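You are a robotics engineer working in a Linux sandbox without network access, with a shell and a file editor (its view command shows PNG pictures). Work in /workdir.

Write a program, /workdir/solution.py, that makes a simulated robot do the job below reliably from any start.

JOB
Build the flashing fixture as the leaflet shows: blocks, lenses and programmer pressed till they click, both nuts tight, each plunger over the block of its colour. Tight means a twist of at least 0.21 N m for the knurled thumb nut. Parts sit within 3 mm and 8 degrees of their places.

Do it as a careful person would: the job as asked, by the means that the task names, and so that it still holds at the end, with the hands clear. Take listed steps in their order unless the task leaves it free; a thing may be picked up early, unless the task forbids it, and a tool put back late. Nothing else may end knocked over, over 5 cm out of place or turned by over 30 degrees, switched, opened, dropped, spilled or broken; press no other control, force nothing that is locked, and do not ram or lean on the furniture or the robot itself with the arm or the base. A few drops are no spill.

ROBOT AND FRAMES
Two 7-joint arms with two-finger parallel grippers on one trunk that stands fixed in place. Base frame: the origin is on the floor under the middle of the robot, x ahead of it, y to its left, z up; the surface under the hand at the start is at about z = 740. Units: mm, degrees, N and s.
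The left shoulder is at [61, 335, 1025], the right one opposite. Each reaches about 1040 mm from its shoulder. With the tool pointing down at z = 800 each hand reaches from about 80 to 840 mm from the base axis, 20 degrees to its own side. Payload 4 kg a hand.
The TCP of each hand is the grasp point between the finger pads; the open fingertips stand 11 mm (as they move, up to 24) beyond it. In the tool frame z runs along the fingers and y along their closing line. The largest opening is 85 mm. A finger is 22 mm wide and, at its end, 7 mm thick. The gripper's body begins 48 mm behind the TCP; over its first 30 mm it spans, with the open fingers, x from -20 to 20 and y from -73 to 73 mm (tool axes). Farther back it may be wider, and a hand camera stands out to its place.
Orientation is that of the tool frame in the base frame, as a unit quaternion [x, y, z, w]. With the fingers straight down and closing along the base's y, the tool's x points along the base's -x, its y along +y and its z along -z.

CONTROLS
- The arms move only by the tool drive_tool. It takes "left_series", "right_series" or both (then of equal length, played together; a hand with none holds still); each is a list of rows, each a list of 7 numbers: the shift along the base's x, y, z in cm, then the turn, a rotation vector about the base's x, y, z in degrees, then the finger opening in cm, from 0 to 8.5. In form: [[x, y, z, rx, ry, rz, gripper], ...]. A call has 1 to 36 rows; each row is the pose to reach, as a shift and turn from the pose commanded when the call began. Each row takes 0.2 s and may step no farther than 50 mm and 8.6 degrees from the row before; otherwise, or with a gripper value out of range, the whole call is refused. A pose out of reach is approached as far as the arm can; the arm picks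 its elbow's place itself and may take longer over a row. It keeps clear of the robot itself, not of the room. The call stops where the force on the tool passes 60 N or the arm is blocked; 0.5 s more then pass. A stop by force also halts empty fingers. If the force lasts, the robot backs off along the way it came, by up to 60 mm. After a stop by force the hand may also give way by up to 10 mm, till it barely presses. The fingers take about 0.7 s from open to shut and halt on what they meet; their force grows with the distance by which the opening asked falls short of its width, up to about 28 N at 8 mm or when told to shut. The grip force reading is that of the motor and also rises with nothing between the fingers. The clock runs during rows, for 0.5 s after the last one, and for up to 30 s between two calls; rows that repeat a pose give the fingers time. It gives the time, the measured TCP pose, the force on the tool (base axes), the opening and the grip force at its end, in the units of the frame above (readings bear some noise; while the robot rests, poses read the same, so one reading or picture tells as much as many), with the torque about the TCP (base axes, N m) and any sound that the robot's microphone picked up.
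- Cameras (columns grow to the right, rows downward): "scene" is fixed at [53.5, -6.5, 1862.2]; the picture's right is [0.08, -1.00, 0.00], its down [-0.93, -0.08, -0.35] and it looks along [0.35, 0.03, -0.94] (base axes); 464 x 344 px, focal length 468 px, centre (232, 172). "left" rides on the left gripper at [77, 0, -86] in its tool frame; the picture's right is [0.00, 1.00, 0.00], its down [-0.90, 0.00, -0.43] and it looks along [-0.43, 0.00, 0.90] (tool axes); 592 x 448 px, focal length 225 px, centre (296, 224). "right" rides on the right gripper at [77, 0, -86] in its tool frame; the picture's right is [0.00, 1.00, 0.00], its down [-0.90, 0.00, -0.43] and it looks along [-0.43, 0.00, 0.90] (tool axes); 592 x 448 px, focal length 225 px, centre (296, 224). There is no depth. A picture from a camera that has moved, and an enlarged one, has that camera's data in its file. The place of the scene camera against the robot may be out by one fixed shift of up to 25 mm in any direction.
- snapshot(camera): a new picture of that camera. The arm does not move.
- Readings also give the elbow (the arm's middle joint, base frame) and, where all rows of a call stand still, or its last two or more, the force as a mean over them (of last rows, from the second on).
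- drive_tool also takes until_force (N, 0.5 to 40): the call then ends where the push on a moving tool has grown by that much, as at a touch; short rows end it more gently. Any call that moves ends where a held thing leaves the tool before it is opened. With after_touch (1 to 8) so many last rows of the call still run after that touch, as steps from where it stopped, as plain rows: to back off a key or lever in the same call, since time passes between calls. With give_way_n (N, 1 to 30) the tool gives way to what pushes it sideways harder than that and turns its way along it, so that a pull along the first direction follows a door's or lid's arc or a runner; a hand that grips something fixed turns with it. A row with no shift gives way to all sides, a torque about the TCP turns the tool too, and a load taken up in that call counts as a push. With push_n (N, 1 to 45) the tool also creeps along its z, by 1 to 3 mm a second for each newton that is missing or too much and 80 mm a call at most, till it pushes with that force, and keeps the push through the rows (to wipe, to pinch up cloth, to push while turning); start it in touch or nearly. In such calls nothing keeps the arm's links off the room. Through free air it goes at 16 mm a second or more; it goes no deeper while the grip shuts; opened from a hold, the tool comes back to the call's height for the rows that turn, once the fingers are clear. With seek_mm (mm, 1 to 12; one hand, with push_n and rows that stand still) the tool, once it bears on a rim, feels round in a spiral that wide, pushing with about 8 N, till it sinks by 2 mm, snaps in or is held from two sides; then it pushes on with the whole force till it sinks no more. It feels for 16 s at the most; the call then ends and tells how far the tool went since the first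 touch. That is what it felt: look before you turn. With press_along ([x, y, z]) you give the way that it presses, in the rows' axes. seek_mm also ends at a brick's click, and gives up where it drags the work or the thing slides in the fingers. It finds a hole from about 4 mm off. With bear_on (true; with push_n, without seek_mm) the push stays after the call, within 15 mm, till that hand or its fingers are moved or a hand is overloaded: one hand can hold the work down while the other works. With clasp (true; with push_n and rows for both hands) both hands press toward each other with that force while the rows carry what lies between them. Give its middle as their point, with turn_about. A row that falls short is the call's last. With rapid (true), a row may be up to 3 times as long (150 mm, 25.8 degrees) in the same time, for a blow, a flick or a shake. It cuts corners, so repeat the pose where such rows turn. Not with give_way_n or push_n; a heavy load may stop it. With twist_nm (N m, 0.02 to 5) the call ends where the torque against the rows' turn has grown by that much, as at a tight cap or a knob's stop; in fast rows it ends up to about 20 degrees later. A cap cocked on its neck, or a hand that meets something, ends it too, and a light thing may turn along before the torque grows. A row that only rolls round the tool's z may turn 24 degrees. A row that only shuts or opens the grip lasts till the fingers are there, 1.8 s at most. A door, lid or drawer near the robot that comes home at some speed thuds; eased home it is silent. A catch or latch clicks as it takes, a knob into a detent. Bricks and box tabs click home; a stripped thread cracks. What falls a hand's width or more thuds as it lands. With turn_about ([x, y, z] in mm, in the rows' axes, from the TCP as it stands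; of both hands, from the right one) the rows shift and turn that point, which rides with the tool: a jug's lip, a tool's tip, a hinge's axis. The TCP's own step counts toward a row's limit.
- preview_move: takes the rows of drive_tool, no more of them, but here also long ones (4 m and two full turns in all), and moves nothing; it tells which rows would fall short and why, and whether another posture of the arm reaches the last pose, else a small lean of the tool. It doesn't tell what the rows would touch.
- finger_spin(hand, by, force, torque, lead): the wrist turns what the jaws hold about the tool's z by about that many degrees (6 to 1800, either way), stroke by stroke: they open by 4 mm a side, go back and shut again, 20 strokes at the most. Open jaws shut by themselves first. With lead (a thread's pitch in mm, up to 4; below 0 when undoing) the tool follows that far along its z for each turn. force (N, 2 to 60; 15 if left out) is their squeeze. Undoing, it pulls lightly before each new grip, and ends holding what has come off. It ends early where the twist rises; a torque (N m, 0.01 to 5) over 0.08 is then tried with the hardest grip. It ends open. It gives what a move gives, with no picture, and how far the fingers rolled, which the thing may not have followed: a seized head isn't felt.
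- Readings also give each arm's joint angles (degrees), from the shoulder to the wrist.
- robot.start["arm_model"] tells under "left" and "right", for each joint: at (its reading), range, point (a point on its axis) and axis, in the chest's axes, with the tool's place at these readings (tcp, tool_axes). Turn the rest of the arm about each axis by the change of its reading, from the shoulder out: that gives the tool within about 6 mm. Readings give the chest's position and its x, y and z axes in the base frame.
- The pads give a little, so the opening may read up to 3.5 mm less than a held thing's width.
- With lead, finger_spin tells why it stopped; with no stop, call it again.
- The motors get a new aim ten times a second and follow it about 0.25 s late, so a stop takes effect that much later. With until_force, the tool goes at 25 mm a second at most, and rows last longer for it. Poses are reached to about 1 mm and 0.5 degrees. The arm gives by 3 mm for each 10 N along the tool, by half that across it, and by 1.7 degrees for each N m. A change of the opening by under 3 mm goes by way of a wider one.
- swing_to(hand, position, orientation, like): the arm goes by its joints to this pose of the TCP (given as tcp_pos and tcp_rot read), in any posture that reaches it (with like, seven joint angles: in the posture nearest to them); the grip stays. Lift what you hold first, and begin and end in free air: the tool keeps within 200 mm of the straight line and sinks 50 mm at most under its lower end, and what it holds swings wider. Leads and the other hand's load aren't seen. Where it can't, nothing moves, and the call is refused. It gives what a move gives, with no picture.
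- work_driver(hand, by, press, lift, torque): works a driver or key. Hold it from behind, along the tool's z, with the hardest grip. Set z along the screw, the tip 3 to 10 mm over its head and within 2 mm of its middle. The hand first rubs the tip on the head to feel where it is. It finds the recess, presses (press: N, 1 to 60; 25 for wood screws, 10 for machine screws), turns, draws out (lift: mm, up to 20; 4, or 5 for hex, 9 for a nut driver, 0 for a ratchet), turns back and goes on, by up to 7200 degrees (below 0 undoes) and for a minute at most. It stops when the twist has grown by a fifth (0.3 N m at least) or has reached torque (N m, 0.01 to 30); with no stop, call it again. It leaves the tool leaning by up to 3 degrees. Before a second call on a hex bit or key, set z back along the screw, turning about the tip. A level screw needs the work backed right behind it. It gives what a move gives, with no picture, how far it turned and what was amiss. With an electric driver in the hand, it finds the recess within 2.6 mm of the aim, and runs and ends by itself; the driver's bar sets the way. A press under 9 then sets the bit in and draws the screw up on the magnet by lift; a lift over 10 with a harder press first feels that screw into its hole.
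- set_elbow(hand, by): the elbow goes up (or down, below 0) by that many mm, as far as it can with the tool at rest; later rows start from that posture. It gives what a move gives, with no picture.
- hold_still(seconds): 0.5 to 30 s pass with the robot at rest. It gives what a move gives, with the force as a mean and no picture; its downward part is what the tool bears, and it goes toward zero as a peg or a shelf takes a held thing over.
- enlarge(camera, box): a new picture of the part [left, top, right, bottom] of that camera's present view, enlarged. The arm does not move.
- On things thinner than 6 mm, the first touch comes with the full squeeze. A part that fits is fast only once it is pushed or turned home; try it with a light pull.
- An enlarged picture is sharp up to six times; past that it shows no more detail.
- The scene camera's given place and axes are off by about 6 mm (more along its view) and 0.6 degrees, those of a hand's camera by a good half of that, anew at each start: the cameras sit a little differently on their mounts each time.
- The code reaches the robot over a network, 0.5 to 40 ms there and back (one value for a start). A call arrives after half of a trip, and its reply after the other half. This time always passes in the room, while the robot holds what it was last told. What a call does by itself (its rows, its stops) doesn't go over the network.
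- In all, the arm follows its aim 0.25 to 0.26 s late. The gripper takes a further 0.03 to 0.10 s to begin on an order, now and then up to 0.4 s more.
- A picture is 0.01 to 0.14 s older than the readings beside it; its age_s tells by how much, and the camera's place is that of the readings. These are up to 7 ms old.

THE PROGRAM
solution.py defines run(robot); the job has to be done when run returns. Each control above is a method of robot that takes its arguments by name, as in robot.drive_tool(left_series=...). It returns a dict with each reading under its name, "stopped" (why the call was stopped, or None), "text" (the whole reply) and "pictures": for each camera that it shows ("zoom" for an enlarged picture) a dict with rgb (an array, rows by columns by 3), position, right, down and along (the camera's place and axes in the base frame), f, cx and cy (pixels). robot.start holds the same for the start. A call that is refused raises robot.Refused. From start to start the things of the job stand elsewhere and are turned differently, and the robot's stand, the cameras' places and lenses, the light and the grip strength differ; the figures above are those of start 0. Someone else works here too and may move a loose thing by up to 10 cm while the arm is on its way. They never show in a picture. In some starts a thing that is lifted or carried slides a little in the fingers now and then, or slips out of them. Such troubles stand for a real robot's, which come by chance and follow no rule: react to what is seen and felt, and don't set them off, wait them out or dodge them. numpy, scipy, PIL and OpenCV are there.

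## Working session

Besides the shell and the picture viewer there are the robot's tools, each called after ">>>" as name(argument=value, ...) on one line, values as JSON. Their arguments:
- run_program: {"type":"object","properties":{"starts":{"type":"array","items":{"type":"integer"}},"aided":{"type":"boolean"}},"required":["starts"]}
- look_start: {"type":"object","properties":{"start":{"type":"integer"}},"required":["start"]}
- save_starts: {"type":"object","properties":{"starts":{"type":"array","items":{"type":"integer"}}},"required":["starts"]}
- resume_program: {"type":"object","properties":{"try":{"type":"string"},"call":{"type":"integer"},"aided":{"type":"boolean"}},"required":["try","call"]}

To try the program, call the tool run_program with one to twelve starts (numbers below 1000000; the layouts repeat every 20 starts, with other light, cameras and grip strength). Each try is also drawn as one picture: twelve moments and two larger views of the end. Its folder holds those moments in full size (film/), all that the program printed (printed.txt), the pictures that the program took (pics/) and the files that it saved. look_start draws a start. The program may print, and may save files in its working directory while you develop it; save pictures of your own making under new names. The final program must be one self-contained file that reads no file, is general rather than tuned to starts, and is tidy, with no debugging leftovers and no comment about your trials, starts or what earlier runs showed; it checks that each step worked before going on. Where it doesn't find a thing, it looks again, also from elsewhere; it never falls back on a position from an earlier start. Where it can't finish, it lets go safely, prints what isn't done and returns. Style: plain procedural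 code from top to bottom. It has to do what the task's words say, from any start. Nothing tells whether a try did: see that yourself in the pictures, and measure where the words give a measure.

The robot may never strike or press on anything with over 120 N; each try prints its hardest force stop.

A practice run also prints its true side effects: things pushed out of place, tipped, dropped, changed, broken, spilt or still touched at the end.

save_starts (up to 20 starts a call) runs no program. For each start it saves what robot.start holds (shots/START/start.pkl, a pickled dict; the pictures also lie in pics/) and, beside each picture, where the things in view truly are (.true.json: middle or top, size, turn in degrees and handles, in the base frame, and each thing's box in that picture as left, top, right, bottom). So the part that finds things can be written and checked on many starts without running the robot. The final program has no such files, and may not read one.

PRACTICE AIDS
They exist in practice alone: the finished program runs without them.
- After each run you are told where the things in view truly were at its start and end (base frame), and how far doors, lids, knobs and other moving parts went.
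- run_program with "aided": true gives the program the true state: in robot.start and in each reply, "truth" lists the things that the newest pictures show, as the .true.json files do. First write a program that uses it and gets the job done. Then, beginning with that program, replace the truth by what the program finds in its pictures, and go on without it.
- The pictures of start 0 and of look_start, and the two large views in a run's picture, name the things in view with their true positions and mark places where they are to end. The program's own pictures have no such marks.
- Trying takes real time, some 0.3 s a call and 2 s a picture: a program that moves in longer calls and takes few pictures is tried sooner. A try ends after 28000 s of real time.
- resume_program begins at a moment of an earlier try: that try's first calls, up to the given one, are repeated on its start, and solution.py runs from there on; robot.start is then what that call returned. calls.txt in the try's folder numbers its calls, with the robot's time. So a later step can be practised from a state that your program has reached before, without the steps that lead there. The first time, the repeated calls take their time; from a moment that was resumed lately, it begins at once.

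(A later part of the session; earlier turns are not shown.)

```bash
cd /workdir; d=$(ls -d runs/* | tail -1); cut -c1-330 $d/log.txt | grep -v '  pic' | sed 's/F\[[^]]*\]//' | head -70
```

```text
  #1 1.2 [1] drive {'left_series': 3} [472.3, 268.6, 1091.8]  g85.3/0.0 j[-23, 20, -45, 80, 14, 86, 158]
  #2 2.1 [2] drive {'right_series': 2} [525.4, -129.1, 1091.3]  g85.1/0.1 j[3, 32, -40, 62, 20, 92, 143]
  #3 preview_move {'left_series': 1} every row is in reach
{'stopped': None, 'text': 'every row is in reach', 'every row is in reach': '', 'truth': [{'name': 'blue fixture base', 'centre': [640.0, 80.0, 798.0], 'size': [280.0, 116.0, 116.0], 'yaw': -90.0, 'tilt': 0, 'foot_top_z': [740.0, 856.0]}, {'name': 'brown nest plate', 'centre': [605.0, 437.0, 760.0], 'size': [260.0, 54.0, 8.0], '
  #4 preview_move {'left_series': 2} left hand would fall short: row 2 (row 2: joint 6 at its end (1 is at the shoulder); short by 386.0 mm and 0.0 degrees; no clear posture reaches the last pose from here)
{'stopped': None, 'text': 'left hand would fall short: row 2 (row 2: joint 6 at its end (1 is at the shoulder); short by 386.0 mm and 0.0 degrees; no clear posture reaches the last pose from here)', 'left hand would fall short': 'row 2 (row 2: joint 6 at its end (1 is at the shoulder); short by 386.0 mm and 0.0 degrees; no clear
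  #5 7.3 [7] drive {'right_series': 23} [362.9, -498.9, 1091.0]  g85.1/0.0 j[-32, 5, -3, 93, 0, 82, 47]
  #6 10.2 [10] drive {'right_series': 12} [290.3, -662.9, 1054.6]  g85.1/0.2 j[-44, 13, 15, 90, -4, 77, 4]
  #7 16.0 [14] drive {'left_series': 26} [306.2, 422.3, 1092.7]  g85.3/0.0 j[-42, -7, -18, 104, -2, 82, 42]
  #8 17.1 [16] drive {'left_series': 3} [285.3, 442.0, 1093.5]  g85.3/0.0 j[-49, -8, -18, 105, -3, 83, 26]
view 360 450 True
  #11 20.8 [19] drive {'left_series': 10} [283.9, 156.1, 1092.6]  g85.3/0.0 j[-39, -8, -66, 100, -7, 83, -20]
view 360 150 True
  #14 24.4 [24] drive {'left_series': 9} [545.0, 151.7, 1094.9]  g85.3/0.0 j[-5, 38, -57, 58, 31, 98, -38]
  #15 26.0 [25] set_e {'by': 200} [544.9, 152.3, 1095.8]  g85.3/0.0 j[5, 32, -30, 58, 16, 94, -28] left hand out of reach, approached as far as the arm can: row 1
view 620 150 True
  #18 29.6 [29] drive {'left_series': 10} [542.1, 448.7, 1091.2]  g85.3/0.1 j[-28, 28, -25, 64, 11, 90, 4]
view 620 450 True
  #21 32.9 [32] drive {'left_series': 7} [725.5, 439.5, 1073.8]  g85.3/0.0 j[-14, 50, -22, 27, 18, 94, 3]
view 860 450 True
  #24 36.5 [36] drive {'left_series': 9} [671.9, 176.4, 1048.6]  g85.3/0.0 j[1, 33, -25, 67, 18, 63, -24]
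view 860 150 True
cal 0 (0, 0, 0) 0.0
  #27 39.7 [39] drive {'left_series': 8} [569.4, 108.8, 946.8]  g85.3/0.1 j[8, 41, -29, 70, 20, 74, -14]
cal -100 (0, -25, 0) 0.10999763204005483
  #30 44.3 [43] drive {'left_series': 15} [596.5, 181.2, 932.2]  g85.3/0.1 j[-20, 35, -51, 101, 45, 36, 61]
cal 100 (0, -25, 0) 0.10999763204005505
  #33 50.3 [48] drive {'left_series': 22} [541.5, 53.5, 932.1]  g85.3/0.1 j[32, 25, 1, 103, 7, 27, -89]
  #34 51.6 [49] drive {'left_series': 4} [536.9, 40.9, 931.5]  g85.3/0.0 j[37, 25, 6, 103, 3, 28, -102]
cal 60 (25, -10, 0) 0.0
  #37 55.5 [53] drive {'left_series': 11} [509.7, 14.0, 900.4]  g85.3/0.1 j[51, 41, 2, 81, 29, 63, -74]
cal -60 (-25, -10, 0) 0.0
  #40 59.7 [57] drive {'left_series': 13} [599.4, 221.1, 900.3]  g85.3/0.1 j[-30, 53, -53, 79, 15, 60, 42]
  #41 61.9 [59] set_e {'by': 200} [598.6, 219.7, 900.4]  g85.3/0.1 j[-10, 42, -12, 80, -22, 61, 69] left hand out of reach, approached as far as the arm can: row 1
cal 0 (0, -35, 0) 0.4986380795128154
  #44 65.3 [62] drive {'left_series': 9} [485.1, 147.7, 872.0]  g85.3/0.0 j[6, 24, -21, 134, -36, -15, 38]
  #47 72.4 [68] drive {'left_series': 20} [292.4, 661.4, 1055.3]  g85.3/0.1 j[75, -24, 111, 90, 22, 81, -21]
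  #48 74.9 [70] drive {'right_series': 10} [286.1, -442.7, 1092.5]  g85.1/0.1 j[-27, -8, -1, 105, 0, 83, 22]
view 360 450 True
  #51 79.3 [73] drive {'right_series': 10} [283.4, -157.5, 1094.0]  g85.1/0.1 j[-10, -4, -43, 101, -3, 82, -26]
view 360 150 True
  #54 83.5 [77] drive {'right_series': 9} [542.4, -152.1, 1098.4]  g85.1/0.0 j[2, 33, -39, 58, 20, 95, -32]
  #55 85.4 [78] set_e {'by': 200} [542.3, -152.1, 1098.4]  g85.1/0.2 j[18, 28, -5, 59, 2, 92, -20] right hand out of reach, approached as far as the arm can: row 1
  #56 86.5 [79] drive {'right_series': 3} [544.8, -154.2, 1092.8]  g85.1/0.0 j[17, 29, -5, 60, 2, 92, -19]
view 620 150 True
  #59 90.9 [83] drive {'right_series': 10} [545.4, -447.9, 1094.1]  g85.1/0.0 j[-13, 26, 1, 64, -1, 90, 13]
view 620 450 True
  #62 94.7 [87] drive {'right_series': 7} [725.1, -438.9, 1070.7]  g85.1/0.1 j[-9, 48, 1, 29, -2, 93, 9]
  #63 95.5 [88] set_e {'by': 200} [725.5, -439.2, 1070.3]  g85.1/0.0 j[-9, 48, 1, 29, -2, 93, 9] right hand out of reach, approached as far as the arm can: row 1
  #64 96.8 [89] drive {'right_series': 3} [723.9, -441.2, 1075.4]  g85.1/0.1 j[-9, 48, 2, 28, -2, 94, 9]
view 860 450 True
  #67 100.2 [92] drive {'right_series': 9} [668.5, -180.3, 1046.7]  g85.1/0.3 j[14, 30, -1, 69, 1, 60, -13]
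view 860 150 True
cal 0 (0, 0, 0) 0.5100816690511634
  #70 103.9 [95] drive {'right_series': 10} [576.7, 36.4, 950.6]  g85.1/0.2 j[33, 50, -7, 47, 6, 84, -3]
cal -100 (0, -25, 0) 0.06740743592713751
  #73 108.5 [100] drive {'right_series': 15} [533.5, 98.5, 932.4]  g85.1/0.1 j[53, 35, 15, 86, -9, 35, -92]
cal 100 (0, -25, 0) 0.06740743592713819
  #76 114.4 [104] drive {'right_series': 21} [610.2, -10.4, 932.8]  g85.1/0.0 j[10, 38, -32, 86, 30, 38, 52]
  #77 115.9 [105] drive {'right_series': 5} [620.4, -27.3, 930.9]  g85.1/0.1 j[4, 40, -38, 86, 35, 39, 73]
cal 60 (25, -10, 0) 0.1608259901295431
  #80 119.9 [110] drive {'right_series': 11} [635.0, -68.5, 899.1]  g85.1/0.0 j[-4, 57, -39, 59, 5, 68, 51]
  #81 121.5 [111] set_e {'by': 200} [634.6, -68.3, 898.9]  g85.1/0.0 j[4, 52, -16, 60, -15, 69, 63] right hand out of reach, approached as far as the arm can: row 1
cal -60 (-25, -10, 0) 0.160825990129541
  #84 126.0 [115] drive {'right_series': 14} [498.1, 123.7, 899.5]  g85.1/0.1 j[72, 53, 30, 61, 4, 68, -56]
cal 0 (0, -35, 0) 0.0
  #87 129.4 [119] drive {'right_series': 9} [501.3, -14.8, 871.7]  g85.1/0.0 j[37, 29, 2, 120, 8, -3, -8]
```

```bash
cd /workdir && ls -la . src dev runs && cat build.py && cat src/a_geometry.py
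```

```text
.:
total 3084
drwxr-xr-x  8 agent agent    4096 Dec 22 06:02 .
drwxr-xr-x 22 root  root     4096 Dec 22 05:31 ..
-rw-r--r--  1 agent agent 1454034 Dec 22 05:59 a.png
-rw-r--r--  1 agent agent 1618005 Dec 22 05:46 b.png
-rw-r--r--  1 agent agent     324 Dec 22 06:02 build.py
drwxr-xr-x  2 agent agent    4096 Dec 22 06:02 dev
-rw-r--r--  1 agent agent     674 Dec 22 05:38 m.py
drwxr-xr-x  2 agent agent    4096 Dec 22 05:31 pics
drwxr-xr-x 11 agent agent    4096 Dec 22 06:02 runs
drwxr-xr-x 22 agent agent    4096 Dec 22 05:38 shots
-rw-r--r--  1 agent agent   32864 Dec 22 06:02 solution.py
drwxr-xr-x  2 agent agent    4096 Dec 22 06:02 src
drwxr-xr-x  3 agent agent    4096 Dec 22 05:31 start0

dev:
total 36
drwxr-xr-x 2 agent agent 4096 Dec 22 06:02 .
drwxr-xr-x 8 agent agent 4096 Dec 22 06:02 ..
-rw-r--r-- 1 agent agent 2475 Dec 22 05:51 cal0.py
-rw-r--r-- 1 agent agent  931 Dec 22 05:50 cal1.py
-rw-r--r-- 1 agent agent 1773 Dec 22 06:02 hooks.py
-rw-r--r-- 1 agent agent 2572 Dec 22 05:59 m1.py
-rw-r--r-- 1 agent agent 4076 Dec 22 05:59 meas.py
-rw-r--r-- 1 agent agent 1156 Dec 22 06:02 t_survey.py
-rw-r--r-- 1 agent agent 2874 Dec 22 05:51 x0.py

runs:
total 44
drwxr-xr-x 11 agent agent 4096 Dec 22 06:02 .
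drwxr-xr-x  8 agent agent 4096 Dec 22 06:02 ..
drwxr-xr-x  4 agent agent 4096 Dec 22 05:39 002_start0
drwxr-xr-x  4 agent agent 4096 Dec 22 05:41 003_start0
drwxr-xr-x  4 agent agent 4096 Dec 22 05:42 004_start0
drwxr-xr-x  4 agent agent 4096 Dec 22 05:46 005_start0
drwxr-xr-x  4 agent agent 4096 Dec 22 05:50 006_start0
drwxr-xr-x  4 agent agent 4096 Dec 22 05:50 006_start3
drwxr-xr-x  4 agent agent 4096 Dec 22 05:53 007_start0
drwxr-xr-x  4 agent agent 4096 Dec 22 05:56 008_start0
drwxr-xr-x  4 agent agent 4096 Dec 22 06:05 009_start7

src:
total 44
drwxr-xr-x 2 agent agent  4096 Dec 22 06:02 .
drwxr-xr-x 8 agent agent  4096 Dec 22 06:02 ..
-rw-r--r-- 1 agent agent  5459 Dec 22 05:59 a_geometry.py
-rw-r--r-- 1 agent agent  3978 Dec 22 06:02 b_shapes.py
-rw-r--r-- 1 agent agent  6737 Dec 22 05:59 c_vision.py
-rw-r--r-- 1 agent agent 13760 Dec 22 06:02 d_arm.py
import sys,glob,re
src=''.join(open(f).read() for f in sorted(glob.glob('src/*.py')))
if 'final' in sys.argv:
    src=''.join(l for l in src.splitlines(True) if not l.rstrip().endswith('#DEV'))
else:
    src+=open('dev/hooks.py').read()
    for f in sys.argv[1:]: src+='\n'+open(f).read()
open('solution.py','w').write(src)
"""Builds the flashing fixture: finds each part with the hand cameras, fits it, and checks it.

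Units are mm, degrees and N. A pose is a 4 x 4 matrix in the robot's base frame.
"""
import cv2
import numpy as np
from scipy.spatial.transform import Rotation

UP = np.array([0.0, 0.0, 1.0])


# ---------------------------------------------------------------- poses and solids

def shift(x=0.0, y=0.0, z=0.0):
    pose = np.eye(4)
    pose[:3, 3] = x, y, z
    return pose


def turn(x=0.0, y=0.0, z=0.0):
    """A pure rotation, given as a rotation vector in degrees."""
    pose = np.eye(4)
    pose[:3, :3] = cv2.Rodrigues(np.radians([x, y, z]))[0]
    return pose


def inverse(pose):
    result = np.eye(4)
    result[:3, :3] = pose[:3, :3].T
    result[:3, 3] = -pose[:3, :3].T @ pose[:3, 3]
    return result


def apply(pose, points):
    return np.asarray(points, float) @ pose[:3, :3].T + pose[:3, 3]


def nudged(pose, step):
    """The pose shifted by step[:3] and turned about its own origin by step[3:], in base axes."""
    result = turn(*step[3:]) @ pose
    result[:3, 3] = pose[:3, 3] + step[:3]
    return result


def between(start, end):
    """The step for which nudged(start, step) is end."""
    spin = Rotation.from_matrix(end[:3, :3] @ start[:3, :3].T).as_rotvec(degrees=True)
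    return np.concatenate([end[:3, 3] - start[:3, 3], spin])


def unit(vectors):
    vectors = np.asarray(vectors, float)
    return vectors / np.maximum(np.linalg.norm(vectors, axis=-1, keepdims=True), 1e-9)


def angle(a, b):
    return np.degrees(np.arccos(np.clip(unit(a) @ unit(b), -1, 1)))


def apart(a, b):
    """Horizontal distance between two poses."""
    return np.linalg.norm(a[:2, 3] - b[:2, 3])


def heading(vector):
    return np.degrees(np.arctan2(vector[1], vector[0]))


def box(length, width, low, high, x=0.0, y=0.0):
    """A solid is its middle, its half sizes, and whether it is round about z."""
    return [x, y, (low + high) / 2, length / 2, width / 2, (high - low) / 2, 0]


def rod(diameter, low, high, x=0.0, y=0.0):
    return [x, y, (low + high) / 2, diameter / 2, diameter / 2, (high - low) / 2, 1]


def distance_to(solids, points):
    """Distance of each point from the nearest solid; negative inside."""
    nearest = np.full(len(points), np.inf)
    for solid in solids:
        d = np.abs(points - solid[:3])
        if solid[6]:
            d = np.column_stack([np.hypot(d[:, 0], d[:, 1]) - solid[3], d[:, 2] - solid[5]])
        else:
            d = d - solid[3:6]
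        outside = np.maximum(d, 0)
        nearest = np.minimum(nearest, np.sqrt((outside * outside).sum(1)) + np.minimum(d.max(1), 0))
    return nearest


def hidden_by(solids, eye, points, margin=-0.2):
    """Whether the line from the eye to each point passes through a solid grown by margin."""
    rays = points - eye
    rays[np.abs(rays) < 1e-6] = 1e-6
    hidden = np.zeros(len(points), bool)
    for solid in solids:
        origin, half = eye - solid[:3], np.add(solid[3:6], margin)
        a, b = (-half - origin) / rays, (half - origin) / rays
        enter, leave = np.minimum(a, b).max(1), np.maximum(a, b).min(1)
        if solid[6]:
            square = (rays[:, :2] ** 2).sum(1)
            middle = -(rays[:, :2] @ origin[:2]) / square
            spread = middle ** 2 - (origin[:2] @ origin[:2] - half[0] ** 2) / square
            root = np.sqrt(np.maximum(spread, 0))
            enter, leave = np.maximum(enter, middle - root), np.minimum(leave, middle + root)
        hidden |= (enter < leave) & (enter < 1) & (leave > 0)
    return hidden


def line(start, end, spacing):
    """Points along a line, each with its tangent, as rows of six."""
    start, end = np.asarray(start, float), np.asarray(end, float)
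    count = max(2, round(np.linalg.norm(end - start) / spacing))
    points = start + np.outer((np.arange(count) + 0.5) / count, end - start)
    return np.hstack([points, np.tile(unit(end - start), (count, 1))])


def circle(diameter, z, x=0.0, y=0.0, spacing=1.5):
    a = np.linspace(0, 2 * np.pi, max(10, round(np.pi * diameter / spacing)), endpoint=False)
    cos, sin, r = np.cos(a), np.sin(a), diameter / 2
    return np.column_stack([x + r * cos, y + r * sin, z + 0 * a, -sin, cos, 0 * a])


def rectangle(length, width, z, x=0.0, y=0.0, spacing=1.5):
    corners = [(x + i * length / 2, y + j * width / 2, z) for i, j in ((-1, -1), (1, -1), (1, 1), (-1, 1))]
    return np.vstack([line(corners[k - 1], corners[k], spacing) for k in range(4)])


def creases(solid, spacing=1.5):
    """The edges of a solid, as points with tangents."""
    x, y, z, a, b, c, is_round = solid
    if is_round:
        return np.vstack([circle(2 * a, z + s * c, x, y, spacing) for s in (-1, 1)])
    uprights = [line((x + i * a, y + j * b, z - c), (x + i * a, y + j * b, z + c), spacing)
                for i in (-1, 1) for j in (-1, 1)]
    return np.vstack([rectangle(2 * a, 2 * b, z + s * c, x, y, spacing) for s in (-1, 1)] + uprights)


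def skin(solid, spacing):
    """Points all over the surface of a solid."""
    x, y, z, a, b, c, is_round = solid
    grid = [np.linspace(-half, half, 2 + int(2 * half / spacing)) for half in (a, b, c)]
    points = np.stack(np.meshgrid(*grid), -1).reshape(-1, 3)
    points = points[(np.abs(points) > np.array([a, b, c]) - 1e-6).any(1)]
    if is_round:
        points[:, :2] *= np.minimum(1, a / np.maximum(np.hypot(*points[:, :2].T), 1e-6))[:, None]
    return points + (x, y, z)
```

```bash
cd /workdir && cat src/b_shapes.py src/c_vision.py
```

```text
# ---------------------------------------------------------------- the things of the job

TABLE = 740.0
TRAY_FLOOR = 4.0
DECK = 24.0
POSTS = (-115.0, 115.0)
SOCKETS = {"red": -62.0, "yellow": 0.0, "blue": 62.0}
LAMPS = {"green": (-88.5, -44.0), "red": (-26.0, -44.0)}
HEADER = (86.0, -46.0)


def shape(name, solids, marks=(), sharp=None, spacing=1.5, **more):
    """A thing's solids, its visible edges (those of the sharp solids, and marks) and its skin."""
    sharp = solids if sharp is None else sharp
    size = max(max(solid[3:6]) for solid in solids)
    return dict(name=name, solids=solids, barrels=[solid for solid in sharp if solid[6]],
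                edges=np.vstack([creases(solid, spacing) for solid in sharp] + list(marks)),
                skin=np.vstack([skin(s, 4 if max(s[3:5]) < 30 else 6 if size < 145 else 9) for s in solids]), **more)


def base_shape():
    slab = [box(280, 116, 0, DECK)]
    posts = [rod(10, DECK, 96, x) for x in POSTS]
    threads = [rod(8, 96, 116, x) for x in POSTS]
    walls = [box(30.6 if j else 3, 3 if j else 30.6, DECK, DECK + 7, x + 13.8 * i, 13.8 * j)
             for x in SOCKETS.values() for i, j in ((-1, 0), (1, 0), (0, -1), (0, 1))]
    collars = [rod(16, DECK, DECK + 3, *lamp) for lamp in LAMPS.values()]
    pegs = [rod(8, DECK + 3, DECK + 13, *lamp) for lamp in LAMPS.values()]
    header = [box(30.6, 10.6, DECK, DECK + 7, *HEADER)]
    marks = [circle(3.2, DECK, x + i, j, 0.8) for x in SOCKETS.values() for i in (-6, 6) for j in (-6, 6)]
    marks += [rectangle(30.6, 30.6, DECK + 7, x) for x in SOCKETS.values()]
    marks += [circle(22, DECK, *lamp) for lamp in LAMPS.values()]
    marks += [circle(16, DECK + 3, *lamp) for lamp in LAMPS.values()]
    marks += [creases(header[0], 2.5), creases(slab[0], 6)]
    return shape("base", slab + posts + threads + walls + collars + pegs + header, marks, posts, 4)


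def strip_shape(name, width, height, hole):
    holes = [circle(11, height, x) for x in POSTS] + [circle(hole, height, x) for x in SOCKETS.values()]
    return shape(name, [box(260, width, 0, height)], holes, spacing=4)


def block_shape():
    body = [box(24, 24, 0, 15)]
    return shape("block", body + [rod(2.2, 15, 25, i, j) for i in (-6, 6) for j in (-6, 6)], sharp=body)


def lens_shape():
    lens = shape("lens", [rod(16, 0, 9), rod(13, 9, 13.5), rod(7, 13.5, 16)], [circle(16, 0)], [], dome=(8.0, 9.0))
    lens["barrels"] = lens["solids"][:1]
    return lens


SHAPES = {item["name"]: item for item in (
    base_shape(),
    block_shape(),
    lens_shape(),
    shape("programmer", [box(35.5, 13.6, 7.5, 29), box(26, 6, 0, 7.5)], [rectangle(9, 3.4, 29)]),
    shape("bush", [rod(22, 0, 16)], [circle(12.4, 0), circle(12.4, 16)]),
    strip_shape("plate", 54, 8, 40.8),
    shape("ring", [rod(48, 7, 16), rod(39, 0, 7)], [circle(37.7, 16), circle(33, 0)]),
    shape("sleeve", [rod(20, 0, 40)], [circle(12.4, 0), circle(12.4, 40)]),
    strip_shape("bar", 28, 10, 9),
    shape("nut", [rod(30, 5, 15), rod(16, 0, 5)], [circle(10.3, 0), circle(10.3, 15)]),
    shape("plunger", [rod(22, 0, 12), rod(8, -36, 0), rod(18, 12, 14), rod(5, -38, -36)]),
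)}


def fingertip_reach(gap):
    """How far the fingertips stand beyond the TCP at this opening."""
    return np.interp(gap, (0, 15, 30, 45, 60, 72, 85), (23.8, 24.3, 23.6, 21.7, 18.8, 15.5, 10.9))


def finger_solids(gap):
    tip = fingertip_reach(gap)
    solids = [box(40, 146, -100, -48)]
    for side in (-1, 1):
        for length, inner, outer, low, high in ((22, 0, 7, -38, 0), (23, 7, 13.5, -38, -5.5),
                                                (30, 0, 21, -44, -31), (36, 0, 34, -56, -37), (38, 0, 44, -75, -56)):
            outer = min(outer, 75 - gap / 2)
            solids.append(box(length, outer - inner, tip + low, tip + high, 0, side * (gap + inner + outer) / 2))
    return solids


WRIST_SOLIDS = [rod(92, -360, -85), box(38, 46, -130, -77, 78), box(28, 46, -130, -76, -45), box(60, 92, -185, -130, 55)]


# ---------------------------------------------------------------- fitting shapes to pictures

def project(picture, points):
    """Pixel coordinates of points in the base frame; a pixel's middle is at a whole number."""
    local = (np.asarray(points, float) - picture["eye"][:3, 3]) @ picture["eye"][:3, :3]
    return picture["centre"] + picture["f"] * local[..., :2] / np.maximum(local[..., 2:], 1.0)


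def on_level(picture, pixels, z):
    """The points at height z that these pixels show."""
    flat = (np.asarray(pixels, float) - picture["centre"]) / picture["f"]
    rays = flat @ picture["eye"][:3, :2].T + picture["eye"][:3, 2]
    return picture["eye"][:3, 3] + rays * (z - picture["eye"][2, 3]) / np.minimum(rays[..., 2:], -0.05)


def sample(image, pixels):
    pixels = np.asarray(pixels, np.float32)
    return cv2.remap(image, pixels[..., 0], pixels[..., 1], cv2.INTER_LINEAR, borderMode=cv2.BORDER_REPLICATE)


def scale_at(picture, point):
    """Pixels to a millimetre at a point."""
    return picture["f"] / max((point - picture["eye"][:3, 3]) @ picture["eye"][:3, 2], 1.0)


def in_view(picture, points, ignore=None, border=3):
    """Whether each point lies in the picture and clear of the things that stand in its way."""
    pixels = project(picture, points)
    size = np.array(picture["image"].shape[1::-1])
    seen = ((pixels > border) & (pixels < size - 1 - border)).all(1)
    for name, solids, pose in picture["screens"]:
        if name != ignore and seen.any():
            back = inverse(pose)
            seen[seen] = ~hidden_by(solids, apply(back, picture["eye"][:3, 3]), apply(back, points[seen]), 0.7)
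    return seen


def outline(shape, eye):
    """The edges of a shape that show from the eye, all in the shape's own frame."""
    edges = [shape["edges"]]
    for x, y, z, r, _, half, _ in shape["barrels"]:
        away = np.hypot(eye[0] - x, eye[1] - y)
        for side in (-1, 1) if away > 1.5 * r else ():
            a = np.arctan2(eye[1] - y, eye[0] - x) + side * np.arccos(r / away)
            foot = np.array([x + r * np.cos(a), y + r * np.sin(a), z])
            edges.append(line(foot - half * UP, foot + half * UP, 1.5))
    if "dome" in shape:
        r, z = shape["dome"]
        sight = eye - z * UP
        near = r / np.linalg.norm(sight)
        across = unit(np.cross(sight, (0.6, 0.8, 0.0)))
        axes = np.array([across, np.cross(unit(sight), across), unit(sight)])
        rim = circle(2 * r * np.sqrt(1 - near ** 2), r * near, spacing=1.0)
        rim = np.hstack([rim[:, :3] @ axes + z * UP, rim[:, 3:] @ axes])
        edges.append(rim[rim[:, 2] > z])
    edges = np.vstack(edges)
    return edges[~hidden_by(shape["solids"], eye, edges[:, :3])]


def drawn(shape, pose, picture):
    """Where a shape's edges should show: their points, pixels and normals, and the share in view."""
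    edges = outline(shape, apply(inverse(pose), picture["eye"][:3, 3]))
    points = apply(pose, edges[:, :3])
    pixels = project(picture, points)
    along = project(picture, points + 0.1 * edges[:, 3:] @ pose[:3, :3].T) - pixels
    useful = np.linalg.norm(along, axis=1) > 0.025 * scale_at(picture, pose[:3, 3])
    keep = useful & in_view(picture, points, shape["name"])
    return points[keep], pixels[keep], unit(along[keep])[:, ::-1] * (1, -1), keep.sum() / max(useful.sum(), 1)


def edge_offsets(picture, pixels, normals, reach):
    """How far along each normal the likeliest edge lies, within reach pixels, and its contrast."""
    steps = np.arange(-np.ceil(reach) - 1.5, np.ceil(reach) + 1.6, 0.5)
    profile = sample(picture["image"], pixels[:, None] + steps[:, None] * normals[:, None])
    slope = np.linalg.norm(profile[:, 4:] - profile[:, :-4], axis=2)
    steps = steps[3:-3]
    left, middle, right = slope[:, :-2], slope[:, 1:-1], slope[:, 2:]
    peaks = (middle >= left) & (middle >= right)
    best = np.argmax(peaks * np.sqrt(middle) * np.exp(-(steps / reach) ** 2), axis=1)
    left, middle, right, peaks = (a[np.arange(len(best)), best] for a in (left, middle, right, peaks))
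    fine = 0.25 * (right - left) / np.maximum(2 * middle - left - right, 1e-3)
    return steps[best] + np.clip(fine, -0.25, 0.25), middle * peaks


def pull_on(picture, points, normals):
    """Pixels that each point moves along its normal for a millimetre along the base's axes."""
    axes = picture["eye"][:3, :3]
    local = (points - picture["eye"][:3, 3]) @ axes
    inward = -(normals * local[:, :2]).sum(1) / local[:, 2]
    return picture["f"] / local[:, 2:] * np.column_stack([normals, inward]) @ axes.T


def fit(shape, guess, pictures, slack, reaches=(2.5, 1.5, 0.8, 0.5), axes=np.eye(3)):
    """Moves a shape onto the edges in the pictures.

    slack is how far the guess may be out along and about the given axes; reaches are the
    distances in mm within which edges are looked for, round by round.
    """
    frame = np.kron(np.eye(2), axes)
    stiffness = frame @ np.diag(1 / np.square(slack)) @ frame.T
    pose = guess
    for reach in reaches:
        rows, offsets, weights, limits = [], [], [], []
        for picture in pictures:
            points, pixels, normals, _ = drawn(shape, pose, picture)
            if len(points) < 8:
                continue
            limit = max(1.5, reach * scale_at(picture, pose[:3, 3]))
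            offset, contrast = edge_offsets(picture, pixels, normals, limit)
            pull = pull_on(picture, points, normals)
            rows.append(np.hstack([pull, np.radians(np.cross(points - pose[:3, 3], pull))]))
            offsets.append(offset)
            weights.append(np.clip((contrast - picture["grain"]) / 20, 0, 1))
            limits.append(np.full(len(points), limit))
        if not rows:
            break
        rows, offsets, weights, limits = map(np.concatenate, (rows, offsets, weights, limits))
        step, so_far = np.zeros(6), between(guess, pose)
        for share in (0.8, 0.5, 0.3, 0.3):
            trust = weights / (1 + ((offsets - rows @ step) / (share * limits)) ** 2) ** 2
            weighted = rows.T * trust / 4
            step = np.linalg.solve(weighted @ rows + stiffness, weighted @ offsets - stiffness @ so_far)
        pose = nudged(pose, step)
    return pose


def support(shape, pose, picture):
    """The share of a shape's edges that the picture bears out, and the share that is in view."""
    _, pixels, normals, share = drawn(shape, pose, picture)
    if len(pixels) < 8:
        return 0.0, 0.0
    limit = max(1.0, 0.45 * scale_at(picture, pose[:3, 3]))
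    offset, contrast = edge_offsets(picture, pixels, normals, limit)
    strength = np.clip((contrast - picture["grain"]) / 12, 0, 1)
    return float(np.mean(strength * (np.abs(offset) < limit))), share
```

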